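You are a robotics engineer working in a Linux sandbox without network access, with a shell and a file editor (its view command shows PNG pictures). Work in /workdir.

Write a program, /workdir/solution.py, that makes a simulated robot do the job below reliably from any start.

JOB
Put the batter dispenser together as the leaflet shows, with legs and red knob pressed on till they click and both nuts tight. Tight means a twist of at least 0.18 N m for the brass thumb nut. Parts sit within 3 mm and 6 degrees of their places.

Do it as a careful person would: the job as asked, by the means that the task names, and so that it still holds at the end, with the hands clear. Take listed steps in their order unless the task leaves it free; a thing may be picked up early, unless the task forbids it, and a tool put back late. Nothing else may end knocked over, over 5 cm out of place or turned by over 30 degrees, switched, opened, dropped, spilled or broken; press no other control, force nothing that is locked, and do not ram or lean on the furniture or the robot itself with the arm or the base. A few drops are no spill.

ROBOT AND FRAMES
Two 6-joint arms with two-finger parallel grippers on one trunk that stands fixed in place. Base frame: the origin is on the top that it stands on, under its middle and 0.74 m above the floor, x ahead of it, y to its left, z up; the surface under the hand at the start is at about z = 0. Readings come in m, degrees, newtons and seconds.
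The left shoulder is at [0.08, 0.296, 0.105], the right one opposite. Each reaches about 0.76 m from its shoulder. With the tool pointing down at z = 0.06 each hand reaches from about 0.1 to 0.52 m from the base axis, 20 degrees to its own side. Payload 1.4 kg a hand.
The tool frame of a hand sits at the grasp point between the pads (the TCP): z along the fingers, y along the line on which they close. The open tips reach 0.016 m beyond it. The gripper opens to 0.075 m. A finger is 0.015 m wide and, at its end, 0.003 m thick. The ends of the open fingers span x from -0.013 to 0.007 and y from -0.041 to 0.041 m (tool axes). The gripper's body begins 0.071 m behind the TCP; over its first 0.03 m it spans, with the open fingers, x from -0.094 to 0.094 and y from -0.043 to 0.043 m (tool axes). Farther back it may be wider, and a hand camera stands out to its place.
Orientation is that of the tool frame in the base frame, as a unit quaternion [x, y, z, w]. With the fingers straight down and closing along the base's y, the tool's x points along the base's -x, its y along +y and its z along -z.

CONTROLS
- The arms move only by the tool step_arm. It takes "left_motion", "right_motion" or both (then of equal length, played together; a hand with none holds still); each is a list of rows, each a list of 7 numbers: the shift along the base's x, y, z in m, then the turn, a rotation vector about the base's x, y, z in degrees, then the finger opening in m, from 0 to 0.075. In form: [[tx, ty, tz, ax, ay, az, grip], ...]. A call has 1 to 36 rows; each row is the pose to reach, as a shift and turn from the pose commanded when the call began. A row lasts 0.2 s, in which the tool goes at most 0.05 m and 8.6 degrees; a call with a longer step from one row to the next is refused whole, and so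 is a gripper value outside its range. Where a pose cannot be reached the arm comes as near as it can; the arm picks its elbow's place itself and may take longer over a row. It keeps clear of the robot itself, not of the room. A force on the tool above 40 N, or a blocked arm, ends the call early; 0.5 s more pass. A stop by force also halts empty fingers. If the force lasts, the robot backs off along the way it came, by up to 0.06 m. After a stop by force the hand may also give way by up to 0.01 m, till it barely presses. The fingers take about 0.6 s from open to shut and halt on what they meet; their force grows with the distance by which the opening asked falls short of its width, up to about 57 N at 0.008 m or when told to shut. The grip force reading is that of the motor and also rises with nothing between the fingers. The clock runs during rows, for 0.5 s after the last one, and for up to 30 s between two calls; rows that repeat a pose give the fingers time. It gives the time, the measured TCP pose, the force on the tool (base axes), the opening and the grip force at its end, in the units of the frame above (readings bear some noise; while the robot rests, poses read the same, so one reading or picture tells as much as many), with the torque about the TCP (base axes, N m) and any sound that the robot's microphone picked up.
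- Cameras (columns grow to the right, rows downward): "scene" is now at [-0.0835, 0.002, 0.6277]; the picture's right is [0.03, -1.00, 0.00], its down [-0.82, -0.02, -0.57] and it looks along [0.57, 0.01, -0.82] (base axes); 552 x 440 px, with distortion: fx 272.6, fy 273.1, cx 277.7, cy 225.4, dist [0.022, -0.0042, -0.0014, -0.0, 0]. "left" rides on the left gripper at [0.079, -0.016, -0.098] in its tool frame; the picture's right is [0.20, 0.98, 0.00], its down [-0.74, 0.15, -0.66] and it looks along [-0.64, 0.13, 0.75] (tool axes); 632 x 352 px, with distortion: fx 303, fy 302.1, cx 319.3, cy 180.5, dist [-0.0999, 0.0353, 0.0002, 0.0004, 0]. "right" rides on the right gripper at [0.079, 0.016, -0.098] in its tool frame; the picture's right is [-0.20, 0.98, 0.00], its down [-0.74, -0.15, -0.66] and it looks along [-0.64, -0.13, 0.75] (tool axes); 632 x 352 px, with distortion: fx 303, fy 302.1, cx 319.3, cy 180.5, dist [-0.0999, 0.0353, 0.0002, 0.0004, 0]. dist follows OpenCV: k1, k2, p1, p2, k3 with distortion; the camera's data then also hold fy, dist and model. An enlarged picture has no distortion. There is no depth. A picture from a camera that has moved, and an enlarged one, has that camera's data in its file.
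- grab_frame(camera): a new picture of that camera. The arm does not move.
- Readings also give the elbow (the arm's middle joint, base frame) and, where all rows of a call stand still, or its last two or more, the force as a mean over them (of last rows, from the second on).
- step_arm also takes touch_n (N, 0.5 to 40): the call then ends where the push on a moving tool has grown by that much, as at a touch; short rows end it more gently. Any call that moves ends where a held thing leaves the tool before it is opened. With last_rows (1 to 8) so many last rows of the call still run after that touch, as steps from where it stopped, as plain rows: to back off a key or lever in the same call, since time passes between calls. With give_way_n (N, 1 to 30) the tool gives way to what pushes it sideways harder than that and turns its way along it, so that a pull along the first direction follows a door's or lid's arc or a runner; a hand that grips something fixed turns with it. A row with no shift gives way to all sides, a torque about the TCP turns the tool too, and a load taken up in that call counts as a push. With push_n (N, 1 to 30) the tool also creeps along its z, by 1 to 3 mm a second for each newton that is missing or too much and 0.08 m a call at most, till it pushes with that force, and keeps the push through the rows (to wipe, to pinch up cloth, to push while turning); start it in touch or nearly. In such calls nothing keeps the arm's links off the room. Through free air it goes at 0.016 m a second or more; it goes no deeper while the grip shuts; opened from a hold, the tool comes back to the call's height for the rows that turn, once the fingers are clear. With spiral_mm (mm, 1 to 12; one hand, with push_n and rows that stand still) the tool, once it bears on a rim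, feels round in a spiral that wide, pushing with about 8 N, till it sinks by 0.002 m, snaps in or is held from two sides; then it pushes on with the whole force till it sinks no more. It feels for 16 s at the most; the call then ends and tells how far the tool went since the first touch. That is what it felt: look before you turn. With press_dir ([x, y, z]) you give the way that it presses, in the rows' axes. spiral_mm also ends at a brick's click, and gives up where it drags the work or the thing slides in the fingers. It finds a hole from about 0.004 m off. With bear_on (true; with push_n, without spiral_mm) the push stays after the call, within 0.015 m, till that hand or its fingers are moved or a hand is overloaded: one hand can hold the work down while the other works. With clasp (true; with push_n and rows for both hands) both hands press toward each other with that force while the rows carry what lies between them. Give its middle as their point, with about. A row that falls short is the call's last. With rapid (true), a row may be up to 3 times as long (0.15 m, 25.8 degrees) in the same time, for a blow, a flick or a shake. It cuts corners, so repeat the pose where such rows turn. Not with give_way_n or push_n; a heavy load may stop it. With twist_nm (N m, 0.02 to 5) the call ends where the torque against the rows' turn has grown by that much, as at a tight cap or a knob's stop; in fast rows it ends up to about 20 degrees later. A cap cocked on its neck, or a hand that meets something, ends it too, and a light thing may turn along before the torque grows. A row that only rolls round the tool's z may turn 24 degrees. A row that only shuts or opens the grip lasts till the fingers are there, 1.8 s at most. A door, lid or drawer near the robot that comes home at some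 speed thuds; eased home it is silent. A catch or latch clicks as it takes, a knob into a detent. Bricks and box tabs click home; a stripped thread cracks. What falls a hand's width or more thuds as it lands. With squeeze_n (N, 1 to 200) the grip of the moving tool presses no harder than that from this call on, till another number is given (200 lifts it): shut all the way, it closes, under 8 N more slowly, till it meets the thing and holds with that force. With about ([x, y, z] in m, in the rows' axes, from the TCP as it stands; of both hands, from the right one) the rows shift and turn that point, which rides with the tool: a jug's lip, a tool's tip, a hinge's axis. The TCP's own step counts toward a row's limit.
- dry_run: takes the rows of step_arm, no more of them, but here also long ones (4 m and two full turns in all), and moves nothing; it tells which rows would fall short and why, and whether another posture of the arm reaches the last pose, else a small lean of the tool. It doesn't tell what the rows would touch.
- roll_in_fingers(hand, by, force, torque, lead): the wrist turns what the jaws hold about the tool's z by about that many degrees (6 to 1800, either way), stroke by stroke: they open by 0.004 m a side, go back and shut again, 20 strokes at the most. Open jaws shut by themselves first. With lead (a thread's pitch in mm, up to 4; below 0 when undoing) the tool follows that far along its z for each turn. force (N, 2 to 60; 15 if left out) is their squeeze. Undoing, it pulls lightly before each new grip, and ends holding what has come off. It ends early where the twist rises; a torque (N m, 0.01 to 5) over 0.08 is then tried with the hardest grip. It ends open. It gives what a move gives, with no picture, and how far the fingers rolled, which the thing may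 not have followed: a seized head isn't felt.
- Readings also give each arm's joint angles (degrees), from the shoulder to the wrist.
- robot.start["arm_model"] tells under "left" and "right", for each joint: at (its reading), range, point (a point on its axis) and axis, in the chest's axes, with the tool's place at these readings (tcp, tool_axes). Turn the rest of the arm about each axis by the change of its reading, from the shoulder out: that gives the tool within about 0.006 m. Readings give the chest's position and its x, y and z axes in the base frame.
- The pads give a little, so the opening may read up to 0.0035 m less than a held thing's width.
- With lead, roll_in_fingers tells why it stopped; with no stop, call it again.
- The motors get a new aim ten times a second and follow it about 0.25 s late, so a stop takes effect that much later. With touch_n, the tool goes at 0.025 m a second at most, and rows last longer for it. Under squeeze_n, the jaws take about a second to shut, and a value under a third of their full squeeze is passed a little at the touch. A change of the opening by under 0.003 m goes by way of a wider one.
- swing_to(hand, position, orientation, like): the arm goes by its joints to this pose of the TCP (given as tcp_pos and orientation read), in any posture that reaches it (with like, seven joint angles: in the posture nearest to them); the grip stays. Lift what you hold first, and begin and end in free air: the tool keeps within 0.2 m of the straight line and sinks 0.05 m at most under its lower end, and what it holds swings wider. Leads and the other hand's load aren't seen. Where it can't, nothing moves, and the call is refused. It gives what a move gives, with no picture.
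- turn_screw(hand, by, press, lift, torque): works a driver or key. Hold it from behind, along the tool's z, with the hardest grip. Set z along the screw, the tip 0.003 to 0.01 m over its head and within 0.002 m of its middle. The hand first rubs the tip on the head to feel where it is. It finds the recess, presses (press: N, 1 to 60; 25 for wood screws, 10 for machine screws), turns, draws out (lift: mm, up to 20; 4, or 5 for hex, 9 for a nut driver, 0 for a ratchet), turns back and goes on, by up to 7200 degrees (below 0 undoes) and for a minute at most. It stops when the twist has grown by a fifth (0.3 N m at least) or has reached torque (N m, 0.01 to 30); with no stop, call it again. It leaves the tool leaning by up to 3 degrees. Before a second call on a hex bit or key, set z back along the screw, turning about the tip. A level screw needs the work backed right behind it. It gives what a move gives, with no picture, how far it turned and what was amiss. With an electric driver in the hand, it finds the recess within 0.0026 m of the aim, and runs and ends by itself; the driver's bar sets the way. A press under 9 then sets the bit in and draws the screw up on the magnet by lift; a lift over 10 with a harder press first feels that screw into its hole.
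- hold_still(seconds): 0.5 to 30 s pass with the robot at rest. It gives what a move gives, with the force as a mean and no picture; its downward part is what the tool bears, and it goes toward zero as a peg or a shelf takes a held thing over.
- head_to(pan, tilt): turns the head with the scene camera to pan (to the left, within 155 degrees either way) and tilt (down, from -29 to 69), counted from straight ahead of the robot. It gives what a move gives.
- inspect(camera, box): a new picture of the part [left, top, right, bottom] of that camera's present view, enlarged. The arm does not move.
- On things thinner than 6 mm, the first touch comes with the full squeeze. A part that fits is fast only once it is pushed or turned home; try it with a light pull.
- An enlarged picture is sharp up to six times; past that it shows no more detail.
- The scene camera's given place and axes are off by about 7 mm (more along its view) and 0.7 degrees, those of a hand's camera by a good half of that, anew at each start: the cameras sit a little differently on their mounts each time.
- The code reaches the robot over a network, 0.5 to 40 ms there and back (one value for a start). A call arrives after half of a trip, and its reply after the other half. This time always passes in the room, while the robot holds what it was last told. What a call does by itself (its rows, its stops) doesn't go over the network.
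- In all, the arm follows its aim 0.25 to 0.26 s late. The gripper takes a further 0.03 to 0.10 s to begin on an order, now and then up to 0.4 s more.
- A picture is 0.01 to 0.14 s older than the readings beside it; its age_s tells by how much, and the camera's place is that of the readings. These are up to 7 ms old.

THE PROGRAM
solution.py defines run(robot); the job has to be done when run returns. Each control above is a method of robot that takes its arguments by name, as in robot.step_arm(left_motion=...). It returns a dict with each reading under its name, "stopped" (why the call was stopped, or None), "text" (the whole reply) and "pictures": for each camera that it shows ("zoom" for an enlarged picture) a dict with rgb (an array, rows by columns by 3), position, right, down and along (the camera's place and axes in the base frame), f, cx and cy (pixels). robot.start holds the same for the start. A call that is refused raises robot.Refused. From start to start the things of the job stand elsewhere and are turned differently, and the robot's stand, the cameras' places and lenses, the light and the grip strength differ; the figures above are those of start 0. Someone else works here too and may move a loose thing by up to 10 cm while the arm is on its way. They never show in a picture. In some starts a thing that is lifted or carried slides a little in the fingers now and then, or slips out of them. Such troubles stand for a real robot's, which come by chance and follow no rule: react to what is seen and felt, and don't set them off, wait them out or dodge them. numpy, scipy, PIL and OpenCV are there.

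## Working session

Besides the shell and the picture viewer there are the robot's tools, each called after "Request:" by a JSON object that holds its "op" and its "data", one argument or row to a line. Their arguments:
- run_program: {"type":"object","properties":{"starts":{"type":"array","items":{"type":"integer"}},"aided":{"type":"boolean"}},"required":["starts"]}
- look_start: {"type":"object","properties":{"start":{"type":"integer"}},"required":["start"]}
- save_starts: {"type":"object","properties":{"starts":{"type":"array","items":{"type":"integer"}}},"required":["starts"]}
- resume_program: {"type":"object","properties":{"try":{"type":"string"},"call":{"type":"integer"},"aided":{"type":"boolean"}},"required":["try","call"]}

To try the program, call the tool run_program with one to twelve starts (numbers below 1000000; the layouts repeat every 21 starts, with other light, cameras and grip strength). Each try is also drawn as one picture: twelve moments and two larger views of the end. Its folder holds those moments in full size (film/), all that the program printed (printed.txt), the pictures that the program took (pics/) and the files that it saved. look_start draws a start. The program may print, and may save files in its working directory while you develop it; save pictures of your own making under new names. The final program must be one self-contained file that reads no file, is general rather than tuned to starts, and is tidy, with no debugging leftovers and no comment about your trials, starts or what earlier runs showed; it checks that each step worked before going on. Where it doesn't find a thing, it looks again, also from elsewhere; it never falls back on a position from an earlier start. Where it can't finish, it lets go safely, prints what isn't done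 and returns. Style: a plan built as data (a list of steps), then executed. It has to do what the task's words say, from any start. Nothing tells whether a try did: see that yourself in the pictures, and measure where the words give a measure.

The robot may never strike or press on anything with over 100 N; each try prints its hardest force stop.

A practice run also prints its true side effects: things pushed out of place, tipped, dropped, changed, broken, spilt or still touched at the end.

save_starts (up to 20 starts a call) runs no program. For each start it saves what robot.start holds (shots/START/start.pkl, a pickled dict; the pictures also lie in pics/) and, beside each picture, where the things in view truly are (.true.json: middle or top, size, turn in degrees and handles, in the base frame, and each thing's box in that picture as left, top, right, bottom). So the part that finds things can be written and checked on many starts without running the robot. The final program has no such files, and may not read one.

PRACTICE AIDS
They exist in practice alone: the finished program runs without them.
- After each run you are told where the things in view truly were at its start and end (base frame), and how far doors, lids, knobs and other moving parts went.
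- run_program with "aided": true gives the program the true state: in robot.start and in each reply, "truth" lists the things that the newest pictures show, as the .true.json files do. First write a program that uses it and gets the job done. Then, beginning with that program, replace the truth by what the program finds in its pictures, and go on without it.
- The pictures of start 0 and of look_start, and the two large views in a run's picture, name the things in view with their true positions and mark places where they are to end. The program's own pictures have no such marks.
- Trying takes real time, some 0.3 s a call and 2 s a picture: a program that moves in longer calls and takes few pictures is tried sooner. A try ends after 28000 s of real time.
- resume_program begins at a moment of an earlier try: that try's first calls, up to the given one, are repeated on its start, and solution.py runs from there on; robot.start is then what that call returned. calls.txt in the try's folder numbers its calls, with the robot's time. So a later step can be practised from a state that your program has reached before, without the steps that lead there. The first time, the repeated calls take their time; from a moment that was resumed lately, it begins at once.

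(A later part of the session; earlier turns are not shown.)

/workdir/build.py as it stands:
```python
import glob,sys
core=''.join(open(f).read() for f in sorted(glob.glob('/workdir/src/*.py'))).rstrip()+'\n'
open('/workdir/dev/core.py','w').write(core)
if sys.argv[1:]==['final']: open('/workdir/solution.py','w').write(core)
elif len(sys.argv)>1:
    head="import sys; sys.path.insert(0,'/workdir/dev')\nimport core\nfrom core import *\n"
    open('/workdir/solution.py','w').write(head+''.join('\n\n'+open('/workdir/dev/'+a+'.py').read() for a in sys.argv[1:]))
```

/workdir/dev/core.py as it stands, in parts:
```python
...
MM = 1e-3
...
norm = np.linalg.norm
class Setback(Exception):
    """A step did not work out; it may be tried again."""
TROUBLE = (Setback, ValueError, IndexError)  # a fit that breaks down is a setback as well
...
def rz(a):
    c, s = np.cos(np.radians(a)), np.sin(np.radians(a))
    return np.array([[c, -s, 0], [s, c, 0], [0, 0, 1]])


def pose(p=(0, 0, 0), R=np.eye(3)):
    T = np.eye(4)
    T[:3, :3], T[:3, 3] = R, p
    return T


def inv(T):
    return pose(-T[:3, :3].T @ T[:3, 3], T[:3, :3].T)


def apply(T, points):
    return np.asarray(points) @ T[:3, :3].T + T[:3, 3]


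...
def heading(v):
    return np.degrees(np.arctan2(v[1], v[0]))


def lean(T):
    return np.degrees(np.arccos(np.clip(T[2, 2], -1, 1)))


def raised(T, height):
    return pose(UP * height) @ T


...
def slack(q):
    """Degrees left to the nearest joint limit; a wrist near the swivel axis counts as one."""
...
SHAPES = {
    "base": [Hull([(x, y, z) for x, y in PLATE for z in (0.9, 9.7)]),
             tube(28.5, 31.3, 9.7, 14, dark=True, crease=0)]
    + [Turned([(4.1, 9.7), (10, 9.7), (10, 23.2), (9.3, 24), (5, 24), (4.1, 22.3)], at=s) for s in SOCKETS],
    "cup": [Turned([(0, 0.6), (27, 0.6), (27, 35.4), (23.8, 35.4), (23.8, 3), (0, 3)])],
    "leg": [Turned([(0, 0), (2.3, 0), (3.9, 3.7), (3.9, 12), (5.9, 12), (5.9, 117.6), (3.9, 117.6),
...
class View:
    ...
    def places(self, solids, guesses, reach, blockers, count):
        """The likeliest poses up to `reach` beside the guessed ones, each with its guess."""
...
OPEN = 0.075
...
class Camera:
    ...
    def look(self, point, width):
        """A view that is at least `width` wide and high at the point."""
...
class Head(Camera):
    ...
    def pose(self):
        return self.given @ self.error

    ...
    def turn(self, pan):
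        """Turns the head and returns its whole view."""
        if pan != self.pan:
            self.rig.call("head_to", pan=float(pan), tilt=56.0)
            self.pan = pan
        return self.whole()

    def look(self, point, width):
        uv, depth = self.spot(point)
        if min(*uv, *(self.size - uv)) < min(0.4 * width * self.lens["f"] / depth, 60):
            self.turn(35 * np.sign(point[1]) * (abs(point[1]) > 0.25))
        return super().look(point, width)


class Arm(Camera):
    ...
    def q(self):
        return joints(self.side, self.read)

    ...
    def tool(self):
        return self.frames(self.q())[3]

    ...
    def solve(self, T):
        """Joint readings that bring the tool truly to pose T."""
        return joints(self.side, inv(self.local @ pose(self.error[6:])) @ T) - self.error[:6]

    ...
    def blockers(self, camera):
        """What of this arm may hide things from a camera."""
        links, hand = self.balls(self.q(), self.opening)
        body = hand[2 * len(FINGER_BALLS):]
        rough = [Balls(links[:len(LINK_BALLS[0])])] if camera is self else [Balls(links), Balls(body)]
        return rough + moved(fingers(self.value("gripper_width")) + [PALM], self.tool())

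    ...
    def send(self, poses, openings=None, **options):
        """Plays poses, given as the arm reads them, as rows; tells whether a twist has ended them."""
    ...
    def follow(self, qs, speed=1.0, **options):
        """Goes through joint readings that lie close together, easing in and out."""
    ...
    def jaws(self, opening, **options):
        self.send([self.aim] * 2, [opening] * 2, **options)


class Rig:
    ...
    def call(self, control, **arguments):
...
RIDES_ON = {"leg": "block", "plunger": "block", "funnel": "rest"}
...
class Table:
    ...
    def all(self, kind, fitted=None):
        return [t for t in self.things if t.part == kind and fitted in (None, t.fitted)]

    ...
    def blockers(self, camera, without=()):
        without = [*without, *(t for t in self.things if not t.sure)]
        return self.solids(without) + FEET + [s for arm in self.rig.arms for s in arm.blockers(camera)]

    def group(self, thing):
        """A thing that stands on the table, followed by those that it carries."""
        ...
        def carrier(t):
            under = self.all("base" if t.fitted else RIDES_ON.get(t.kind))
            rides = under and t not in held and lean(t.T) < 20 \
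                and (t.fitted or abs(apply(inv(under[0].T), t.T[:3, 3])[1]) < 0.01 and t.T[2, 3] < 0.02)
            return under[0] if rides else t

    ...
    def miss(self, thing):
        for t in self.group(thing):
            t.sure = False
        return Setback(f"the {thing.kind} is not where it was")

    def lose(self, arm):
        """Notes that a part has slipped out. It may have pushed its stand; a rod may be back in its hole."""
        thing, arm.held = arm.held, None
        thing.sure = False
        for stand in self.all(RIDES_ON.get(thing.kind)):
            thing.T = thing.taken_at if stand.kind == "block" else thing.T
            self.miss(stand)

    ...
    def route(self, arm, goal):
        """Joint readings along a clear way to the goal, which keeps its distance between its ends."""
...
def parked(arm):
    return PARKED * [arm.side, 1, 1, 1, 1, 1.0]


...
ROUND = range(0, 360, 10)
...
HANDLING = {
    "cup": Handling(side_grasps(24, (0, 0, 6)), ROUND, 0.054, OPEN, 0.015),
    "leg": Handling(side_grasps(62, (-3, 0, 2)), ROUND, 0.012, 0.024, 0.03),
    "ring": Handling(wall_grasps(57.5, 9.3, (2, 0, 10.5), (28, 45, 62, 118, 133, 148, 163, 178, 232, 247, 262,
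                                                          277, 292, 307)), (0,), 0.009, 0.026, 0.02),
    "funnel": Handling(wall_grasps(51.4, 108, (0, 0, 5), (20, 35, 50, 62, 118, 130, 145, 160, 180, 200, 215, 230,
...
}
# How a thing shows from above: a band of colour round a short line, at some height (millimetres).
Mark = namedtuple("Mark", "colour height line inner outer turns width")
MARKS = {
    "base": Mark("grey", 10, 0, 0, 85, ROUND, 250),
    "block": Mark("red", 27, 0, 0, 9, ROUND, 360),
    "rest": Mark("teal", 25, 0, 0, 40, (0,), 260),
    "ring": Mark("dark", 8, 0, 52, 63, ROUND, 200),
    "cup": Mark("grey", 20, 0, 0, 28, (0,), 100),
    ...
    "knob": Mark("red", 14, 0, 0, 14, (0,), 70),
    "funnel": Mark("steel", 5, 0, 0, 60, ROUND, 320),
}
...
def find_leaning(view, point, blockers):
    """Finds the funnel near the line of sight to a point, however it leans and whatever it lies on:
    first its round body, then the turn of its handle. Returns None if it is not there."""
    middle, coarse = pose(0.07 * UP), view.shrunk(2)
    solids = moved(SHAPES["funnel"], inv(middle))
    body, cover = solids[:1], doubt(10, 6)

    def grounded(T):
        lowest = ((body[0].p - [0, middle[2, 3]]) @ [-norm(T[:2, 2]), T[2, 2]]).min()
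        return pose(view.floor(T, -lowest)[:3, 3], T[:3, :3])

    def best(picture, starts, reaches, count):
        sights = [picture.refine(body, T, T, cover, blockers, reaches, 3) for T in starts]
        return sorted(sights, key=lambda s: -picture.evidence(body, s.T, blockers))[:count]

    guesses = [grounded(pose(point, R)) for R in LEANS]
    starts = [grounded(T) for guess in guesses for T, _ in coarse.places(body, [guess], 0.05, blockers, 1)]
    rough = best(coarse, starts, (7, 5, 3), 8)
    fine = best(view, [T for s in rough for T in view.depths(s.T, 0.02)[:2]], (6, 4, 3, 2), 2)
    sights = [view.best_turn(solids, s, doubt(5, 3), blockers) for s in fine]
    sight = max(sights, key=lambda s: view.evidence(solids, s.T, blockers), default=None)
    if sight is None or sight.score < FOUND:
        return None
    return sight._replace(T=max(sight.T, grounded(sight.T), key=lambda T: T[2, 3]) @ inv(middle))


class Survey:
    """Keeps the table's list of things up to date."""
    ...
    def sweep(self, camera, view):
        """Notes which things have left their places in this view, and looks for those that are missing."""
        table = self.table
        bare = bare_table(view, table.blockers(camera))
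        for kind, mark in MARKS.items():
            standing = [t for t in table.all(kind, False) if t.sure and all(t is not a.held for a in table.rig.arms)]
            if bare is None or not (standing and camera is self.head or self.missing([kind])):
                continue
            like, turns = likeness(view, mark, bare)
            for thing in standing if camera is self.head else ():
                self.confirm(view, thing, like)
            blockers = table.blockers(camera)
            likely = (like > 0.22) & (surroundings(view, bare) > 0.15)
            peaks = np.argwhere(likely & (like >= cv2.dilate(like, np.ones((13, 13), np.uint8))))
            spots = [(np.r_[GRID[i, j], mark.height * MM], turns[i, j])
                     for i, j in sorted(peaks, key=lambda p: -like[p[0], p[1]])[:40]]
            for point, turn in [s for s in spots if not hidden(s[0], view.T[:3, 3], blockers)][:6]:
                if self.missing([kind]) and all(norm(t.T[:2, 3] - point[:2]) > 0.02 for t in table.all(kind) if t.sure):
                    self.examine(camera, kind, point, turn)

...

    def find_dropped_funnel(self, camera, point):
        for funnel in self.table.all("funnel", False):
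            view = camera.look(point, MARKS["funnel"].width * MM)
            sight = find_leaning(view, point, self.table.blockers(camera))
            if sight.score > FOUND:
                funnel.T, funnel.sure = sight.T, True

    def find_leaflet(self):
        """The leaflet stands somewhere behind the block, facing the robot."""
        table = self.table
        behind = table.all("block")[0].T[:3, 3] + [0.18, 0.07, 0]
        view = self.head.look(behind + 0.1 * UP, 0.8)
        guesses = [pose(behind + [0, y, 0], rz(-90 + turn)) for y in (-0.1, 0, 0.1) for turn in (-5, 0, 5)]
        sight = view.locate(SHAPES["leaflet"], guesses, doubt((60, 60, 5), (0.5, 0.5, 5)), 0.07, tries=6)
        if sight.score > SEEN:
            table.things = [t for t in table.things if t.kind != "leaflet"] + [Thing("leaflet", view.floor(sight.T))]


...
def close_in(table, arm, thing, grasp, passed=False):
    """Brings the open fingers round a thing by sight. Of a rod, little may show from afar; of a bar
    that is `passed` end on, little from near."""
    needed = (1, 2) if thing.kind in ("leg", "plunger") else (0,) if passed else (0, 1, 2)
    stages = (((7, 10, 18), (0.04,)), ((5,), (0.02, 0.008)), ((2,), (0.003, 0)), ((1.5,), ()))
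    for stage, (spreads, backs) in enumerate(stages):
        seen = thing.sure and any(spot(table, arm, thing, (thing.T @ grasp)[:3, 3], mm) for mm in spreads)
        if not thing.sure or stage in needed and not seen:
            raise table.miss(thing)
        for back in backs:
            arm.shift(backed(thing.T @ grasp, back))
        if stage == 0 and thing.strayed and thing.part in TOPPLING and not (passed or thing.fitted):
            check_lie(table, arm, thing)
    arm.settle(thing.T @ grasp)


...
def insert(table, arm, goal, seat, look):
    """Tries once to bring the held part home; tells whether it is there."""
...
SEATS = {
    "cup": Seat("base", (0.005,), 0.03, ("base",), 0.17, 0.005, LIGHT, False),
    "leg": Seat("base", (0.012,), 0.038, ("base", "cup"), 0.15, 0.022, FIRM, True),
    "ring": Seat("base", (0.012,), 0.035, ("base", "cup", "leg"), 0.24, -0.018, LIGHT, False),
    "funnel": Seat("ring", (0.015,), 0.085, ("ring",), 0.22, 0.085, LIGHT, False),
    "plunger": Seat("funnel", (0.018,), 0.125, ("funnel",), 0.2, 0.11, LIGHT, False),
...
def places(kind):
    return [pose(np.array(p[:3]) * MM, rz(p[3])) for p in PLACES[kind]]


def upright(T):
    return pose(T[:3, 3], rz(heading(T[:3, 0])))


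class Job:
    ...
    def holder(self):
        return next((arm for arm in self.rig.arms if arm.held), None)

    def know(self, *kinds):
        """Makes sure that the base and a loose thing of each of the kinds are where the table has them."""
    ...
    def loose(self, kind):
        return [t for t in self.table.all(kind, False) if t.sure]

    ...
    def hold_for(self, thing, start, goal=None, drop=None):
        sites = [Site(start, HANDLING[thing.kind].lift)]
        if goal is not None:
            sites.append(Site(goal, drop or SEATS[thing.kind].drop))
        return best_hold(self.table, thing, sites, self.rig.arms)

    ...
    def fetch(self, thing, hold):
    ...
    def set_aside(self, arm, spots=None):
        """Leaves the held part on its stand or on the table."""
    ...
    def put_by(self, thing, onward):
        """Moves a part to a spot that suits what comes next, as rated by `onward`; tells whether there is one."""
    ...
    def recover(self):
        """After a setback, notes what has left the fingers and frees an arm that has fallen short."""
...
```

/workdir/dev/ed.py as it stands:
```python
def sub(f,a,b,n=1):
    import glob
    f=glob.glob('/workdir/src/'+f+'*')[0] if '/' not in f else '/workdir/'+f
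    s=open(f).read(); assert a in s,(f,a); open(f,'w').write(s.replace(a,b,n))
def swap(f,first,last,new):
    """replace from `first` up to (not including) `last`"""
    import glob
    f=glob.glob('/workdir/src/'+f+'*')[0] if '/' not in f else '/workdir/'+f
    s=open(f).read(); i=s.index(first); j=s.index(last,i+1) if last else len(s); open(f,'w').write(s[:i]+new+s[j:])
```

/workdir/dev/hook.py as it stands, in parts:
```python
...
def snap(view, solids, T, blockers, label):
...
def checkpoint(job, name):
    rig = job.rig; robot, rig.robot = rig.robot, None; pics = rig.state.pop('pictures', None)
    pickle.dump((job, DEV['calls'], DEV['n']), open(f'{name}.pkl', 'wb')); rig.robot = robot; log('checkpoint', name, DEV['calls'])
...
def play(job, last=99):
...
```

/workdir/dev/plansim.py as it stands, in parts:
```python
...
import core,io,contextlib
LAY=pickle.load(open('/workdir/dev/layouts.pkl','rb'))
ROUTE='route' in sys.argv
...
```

View /workdir/v/a.png

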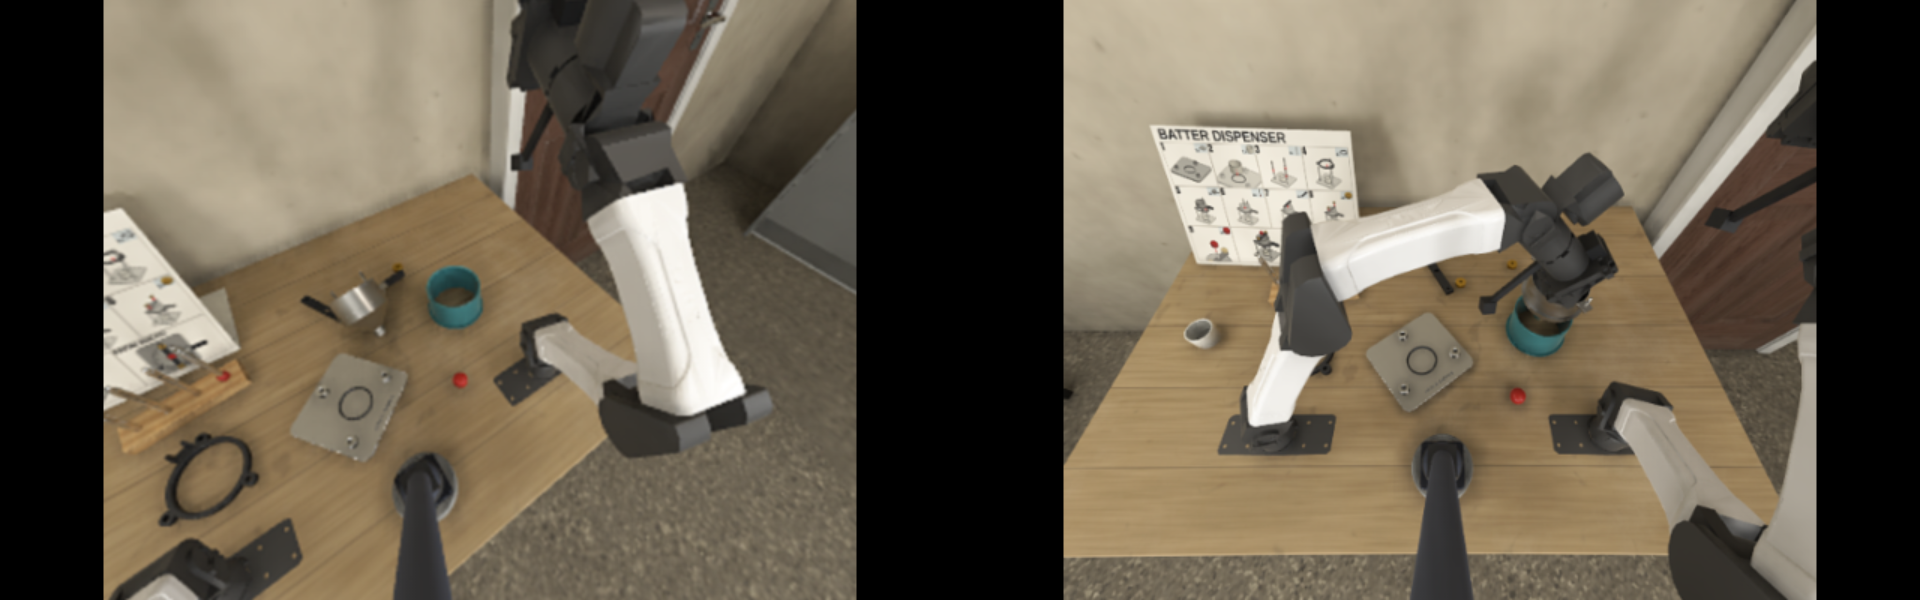

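```bash
cd /workdir && cat > /tmp/e.py <<'E'
import sys; sys.path.insert(0,'/workdir/dev')
from ed import *
sub('70','''# How a thing shows from above: a band of colour round a short line, at some height (millimetres).
Mark = namedtuple("Mark", "colour height line inner outer turns width")''','''# How a thing shows from above: a band of colour round a short line, at some height (millimetres).
# Then the turns to try in a close look, that look's width, and the least likeness that is worth one.
Mark = namedtuple("Mark", "colour height line inner outer turns width least", defaults=[0.22])''')
sub('70','Mark("steel", 5, 0, 0, 60, ROUND, 320)','Mark("steel", 5, 0, 0, 60, ROUND, 320, 0.45)')
sub('70','''            blockers = table.blockers(camera)
            likely = (like > 0.22) &''','''            blockers = table.blockers(camera, table.all(RIDES_ON.get(kind)))
            likely = (like > mark.least) &''')
swap('70','    def find_dropped_funnel','    def find_leaflet','''    def find_dropped_funnel(self, camera, point):
        """Looks for a missing funnel at a spot, if it can have rolled there."""
        for funnel in self.table.all("funnel", False):
            if norm(funnel.T[:2, 3] - point[:2]) < 0.4:
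                view = camera.look(point, MARKS["funnel"].width * MM)
                T = find_leaning(view, point, self.table.blockers(camera))
                if T is not None:
                    funnel.T, funnel.sure = T, True

''')
sub('70','''    first its round body, then the turn of its handle. Returns None if it is not there."""''','''    first its round body, then the turn of its handle. Returns its pose, or None."""''')
sub('70','''    return sight._replace(T=max(sight.T, grounded(sight.T), key=lambda T: T[2, 3]) @ inv(middle))''','''    return max(sight.T, grounded(sight.T), key=lambda T: T[2, 3]) @ inv(middle)''')
sub('50','lean(t.T) < 20','lean(t.T) < 8')
sub('50','''        thing.sure = False
        for stand''','''        thing.T, thing.sure = arm.tool() @ arm.grip, False
        for stand''')
sub('80','''        if not thing.sure or stage in needed and not seen:
            raise table.miss(thing)''','''        if not thing.sure or stage in needed and not seen:
            if stage == 2 and not thing.fitted:
                arm.barred.append(arm.q())  # the fingers may have pushed it on this way in
            raise table.miss(thing)''')
E
python3 /tmp/e.py && python3 build.py && cat dev/plansim.py | head -60
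```

```text
# plansim.py [route] layout[:dyaw[:dx:dy]] ... : the plan without a robot or pictures
from u import *
import core,io,contextlib
LAY=pickle.load(open('/workdir/dev/layouts.pkl','rb'))
ROUTE='route' in sys.argv
EV=[]
class Robot:
    class Refused(Exception): pass
    def __init__(s): s.start=pickle.load(open('/workdir/shots/0/start.pkl','rb'))
def send(arm,poses,openings=None,**k):
    for T in poses:
        if slack(joints(arm.side,T))<-.5: arm.barred.append(joints(arm.side,T)); raise Setback('limit')
    arm.read=arm.aim=poses[-1]
    if openings is not None: arm.opening=openings[-1]
    arm.rig.heard+='snap'; return False
Arm.send=send
if not ROUTE:
    Table.route=lambda s,arm,goal:[goal]
    Arm.follow=lambda arm,qs,*a,**k: (_ for _ in ()).throw(Setback('nan')) if np.isnan(qs).any() else send(arm,[chain(arm.side,qs[-1])[3]])
    core.post_watcher=lambda *a:[]
core.spot=lambda *a:True; core.holds=lambda *a:True; core.anchored=lambda *a:[]
def meas(t,arm,l): arm.held.T=arm.tool()@arm.grip; return True
core.measure=meas; core.find_standing=lambda t,th,l:th.T
def sure(s,*a):
    for t in s.table.things: t.sure=True
Survey.glance=sure; Survey.update=sure
core.screw_down=lambda t,arm,nut,g,sw: EV.append(f'sw{arm.name[0]}{sw:.0f}') if sw<70 else 0
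def press(arm,goal,seat): arm.glide(goal@inv(arm.grip)); return True
core.press=press
_fetch=Job.fetch
def fetch(j,th,h): EV.append(f"{th.kind[:3]}:{h.arm.name[0]}{tilt_of(h.grasp):.0f}"+(f"({h.merit:.1f})" if h.merit<.6 else '')) if (h.merit<.6 or PB) else 0; _fetch(j,th,h)
Job.fetch=fetch; PB=0
_pb=Job.put_by
def pb(j,th,*a):
    global PB; PB=1; r=_pb(j,th,*a); PB=0; EV.append(('^' if th.kind in('nut','knob') and th.T[2,3]>.01 else '>') if r else f'{th.kind[:3]}X'); return r
Job.put_by=pb
_to=core.take_over
def to(t,g,h): EV.append(f"HO:{h.arm.name[0]}{tilt_of(h.grasp):.0f}({h.merit:.1f})"); _to(t,g,h)
core.take_over=to
def carry_out(job,step):
    for _ in range(ATTEMPTS):
        if job.count(step.what)<step.count:
            try: step.action(job,step.what)
            except Setback as e: print(f'{step.title}: {e}'); job.recover()
    return job.count(step.what)>=step.count
def make(spec):
    n,dy,dx,dyy=(list(map(float,spec.split(':')))+[0]*3)[:4]
    job=Job(Robot()); tb=job.table; tb.things=[Thing(k,T,k=='base') for k,T in LAY[int(n)]]
    b=tb.all('base')[0]; b.T=pose([dx,dyy,0])@b.T@pose([0,.01,0],rz(dy))@pose([0,-.01,0])
    for a in job.rig.arms: a.read=a.aim=chain(a.side,parked(a))[3]; a.records=[1]
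    return job
if __name__=='__main__':
  for spec in [a for a in sys.argv[1:] if a!='route']:
    job=make(spec); EV.clear(); t0=time.time(); res='ok'; out=io.StringIO()
    with contextlib.redirect_stdout(out):
        for i,step in enumerate(PLAN):
            if not carry_out(job,step): res=f'FAIL{i}'; break
    msgs=sorted({l.split(': ')[-1][:40] for l in out.getvalue().splitlines()})
    print(spec,res,' '.join(EV[:14]),msgs or '',f'{time.time()-t0:.0f}s',flush=True)
```

```bash
cd /workdir && python3 - <<'E'
import sys; sys.path.insert(0,'/workdir/dev')
from ed import *
sub('50','''            rides = under and t not in held and lean(t.T) < 8 \\
                and (t.fitted or abs(apply(inv(under[0].T), t.T[:3, 3])[1]) < 0.01 and t.T[2, 3] < 0.02)''','''            rides = under and t not in held and (t.fitted or lean(t.T) < 8 and t.T[2, 3] < 0.02
                                                 and abs(apply(inv(under[0].T), t.T[:3, 3])[1]) < 0.01)''')
E
python3 build.py; cat dev/e7.py; for d in runs/033*; do echo $d; cat $d/printed.txt | cut -c1-200; done; cat runs/045_start129/printed.txt; cat dev/full.py
```

```text
def run(robot):
    job = Job(robot); DEV['keep'] = 0; job.get_ready(0); table = job.table; out = []
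    def shots(tag):
        for a in job.rig.arms: table.park(a)
        L = []
        for pan in (0, 35, -35):
            v = job.rig.head.turn(pan); L.append((pan, cv2.imencode('.png', v.rgb)[1], v.T, v.f, v.centre, job.rig.state.get('truth')))
        pickle.dump(L, open(f'{tag}.pkl', 'wb'))
    shots('before')
    for kind in ('knob', 'nut', 'nut', 'bar', 'cup', 'ring', 'leg', 'leg', 'leg', 'plunger', 'funnel'):
        try:
            for a in job.rig.arms: a.local = pose()
            if not job.loose(kind): continue
            goal = upright(table.all('base')[0].T @ places(kind)[0])
            thing, hold = max(((t, job.hold_for(t, t.T, goal)) for t in job.loose(kind)), key=lambda o: o[1].merit)
            if not hold.arm: hold = job.hold_for(thing, thing.T); hold = hold._replace(turns=hold.turns * 2)
            arm = hold.arm; job.fetch(thing, hold)
            q = arm.solve(raised(goal @ pose(R=rz(hold.turns[1])) @ hold.grasp, SEATS[kind].drop))
            if slack(q) < 0: q = parked(arm)
            arm.aim = arm.read; send = arm.send
            def cut(poses, **k):
                poses = poses[:10]; return send(poses, [0.0] * 7 + [HANDLING[kind].opening + 0.01 * (kind != 'cup')] * 3)
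            arm.send = cut
            try: arm.follow(table.route(arm, q), 0.7)
            finally: del arm.send
            T = arm.tool() @ arm.grip; arm.held = None; table.things.remove(thing); job.rig.call('hold_still', seconds=2.0)
            log('DROPPED', kind, f1(T[:3, 3] * 1e3, 0), round(lean(T)))
            arm.local = pose(); table.park(arm)
        except Setback as e: log('skip', kind, e); job.recover()
        if kind in ('cup', 'plunger', 'funnel'): shots('after_' + kind)
    checkpoint(job, 'end')
runs/033_start63
Traceback (most recent call last):
  File "solution.py", line 105, in run
    job = Job(robot); DEV['keep'] = 0; job.get_ready(0); table = job.table; out = []
                                       ~~~~~~~~~~~~~^^^
  File "/workdir/dev/core.py", line 2043, in get_ready
    calibrate(self.table, arm)
    ~~~~~~~~~^^^^^^^^^^^^^^^^^
  File "/workdir/dev/core.py", line 1424, in calibrate
    raise table.miss(base)
core.Setback: the base is not where it was
runs/033_start65
runs/033_start68
runs/033_start70
runs/033_start71
runs/033_start73
clear the room round the base: stopped in row 21 (left hand): the held thing left the tool; the commanded pose is now the measured one
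set nut 2 on its stud: right hand out of reach, approached as far as the arm can
The dispenser is assembled.
def run(robot):
    play(Job(robot))
```

```bash
cd /workdir && cat > dev/drop.py <<'E'
_fl = core.find_leaning
def fl(view, point, blockers):
    t = time.time(); T = _fl(view, point, blockers); name, _ = snap(view, SHAPES['funnel'], pose(point) if T is None else T, blockers, f'LEAN {T is not None}')
    log('   lean', name, *((f1(apply(T, [.044, 0, .07]) * 1e3, 0), round(lean(T)), round(heading(T[:3, 0]))) if T is not None else ()), f'{time.time() - t:.0f}s', 'TRUE', DEV.get('ft'))
    pickle.dump((cv2.imencode('.png', view.rgb)[1], view.T, view.f, view.centre, point, blockers, DEV.get('ft')), open(f"ov/{DEV['n']:03d}.lean", 'wb'))
    return T
core.find_leaning = fl
NAME = dict(funnel='batter funnel', knob='red plunger knob', cup='drip cup')
def truth_of(job, kind):
    for pan in (0, -35, 35):
        job.rig.head.turn(pan); t = [x for x in job.rig.state.get('truth') or [] if x['name'] == NAME[kind]]
        if t: return t[0]['centre'], t[0].get('tilt', 0), t[0]['yaw']
def drop(job, arm, kind, goal, rows):
    table = job.table; q = arm.solve(goal)
    if slack(q) < 0: q = parked(arm)
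    arm.aim = arm.read; send = arm.send
    def cut(poses, **k):
        poses = poses[:rows]; return send(poses, [0.0] * (len(poses) - 3) + [min(OPEN, HANDLING[kind].opening + 0.01)] * 3)
    arm.send = cut
    try: arm.follow(table.route(arm, q), 0.7)
    finally: del arm.send
    T = arm.tool() @ arm.grip; log('DROPPED', kind, f1(T[:3, 3] * 1e3, 0), round(lean(T)))
    job.rig.call('hold_still', seconds=3.0); arm.jaws(0.0); job.recover()
    DEV['ft'] = truth_of(job, kind); log('TRUTH', kind, DEV['ft'])
def fetch_drop(job, kind, rows):
    job.know(kind); thing = job.loose(kind)[0]
    goal = upright(job.table.all('base')[0].T @ places(kind)[0]); hold = job.hold_for(thing, thing.T, goal)
    if not hold.arm: hold = job.hold_for(thing, thing.T); hold = hold._replace(turns=hold.turns * 2)
    if not hold.arm: raise Setback("can't find a hold")
    job.fetch(thing, hold); drop(job, hold.arm, kind, raised(goal @ pose(R=rz(hold.turns[1])) @ hold.grasp, SEATS[kind].drop), rows)
E
cat > dev/e9.py <<'E'
_spot = core.spot
def spot_(table, arm, thing, point, mm):
    r = _spot(table, arm, thing, point, mm)
    if thing.part == 'knob' and mm == 7: log('KNOBVIEW', DEV['n'], DEV.get('ft'))
    return r
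core.spot = spot_
Survey.search = lambda *a: None
def run(robot):
    job = Job(robot); table = job.table; play(job, 1); rng = np.random.default_rng(int(abs(table.all('base')[0].T[0, 3]) * 1e6))
    for kind, count in (('knob', 4), ('cup', 2), ('funnel', 1)):
        DEV['ft'] = None
        for n in range(count):
            try: fetch_drop(job, kind, int(rng.integers(6, 12))); print(kind, DEV['ft'] and DEV['ft'][1], end='; '); checkpoint(job, f'{kind}{n}')
            except TROUBLE as e:
                print(kind, str(e)[:40], end='; '); job.recover()
                if "can't find" in str(e): break
            if kind == 'cup' and DEV['ft'] and DEV['ft'][1] > 20: break
    for k in range(3):
        try:
            if not job.holder():
                job.know('funnel'); thing = job.loose('funnel')[0]
                if len(table.group(thing)) > 1 and lean(thing.T) < .1: print('in rest', k); break
                if not job.put_by(thing, lambda T: 1): print('no hold'); return
            else: job.set_aside(job.holder())
        except TROUBLE as e:
            print(str(e)[:60], end='; '); job.recover()
            if "can't find" in str(e): return
E
python3 build.py hook drop e9 && python3 tools/names.py
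```

```text
unused local step in outline
unused local coarse in best_turn
unused local shift in frames
unused local marks in follow
unused local T in escape
unused local shares in escape
unused local up in escape
unused local back in escape
unused local turns in sweep
unused local blockers in sweep
unused local start in find_fingers
unused local radius in enter
unused local under in goals
unused local base in built
unused local yaws in spots
unused globals ['THREAD', '_', 'run']
unused methods []
long lines [] lines 2327
```

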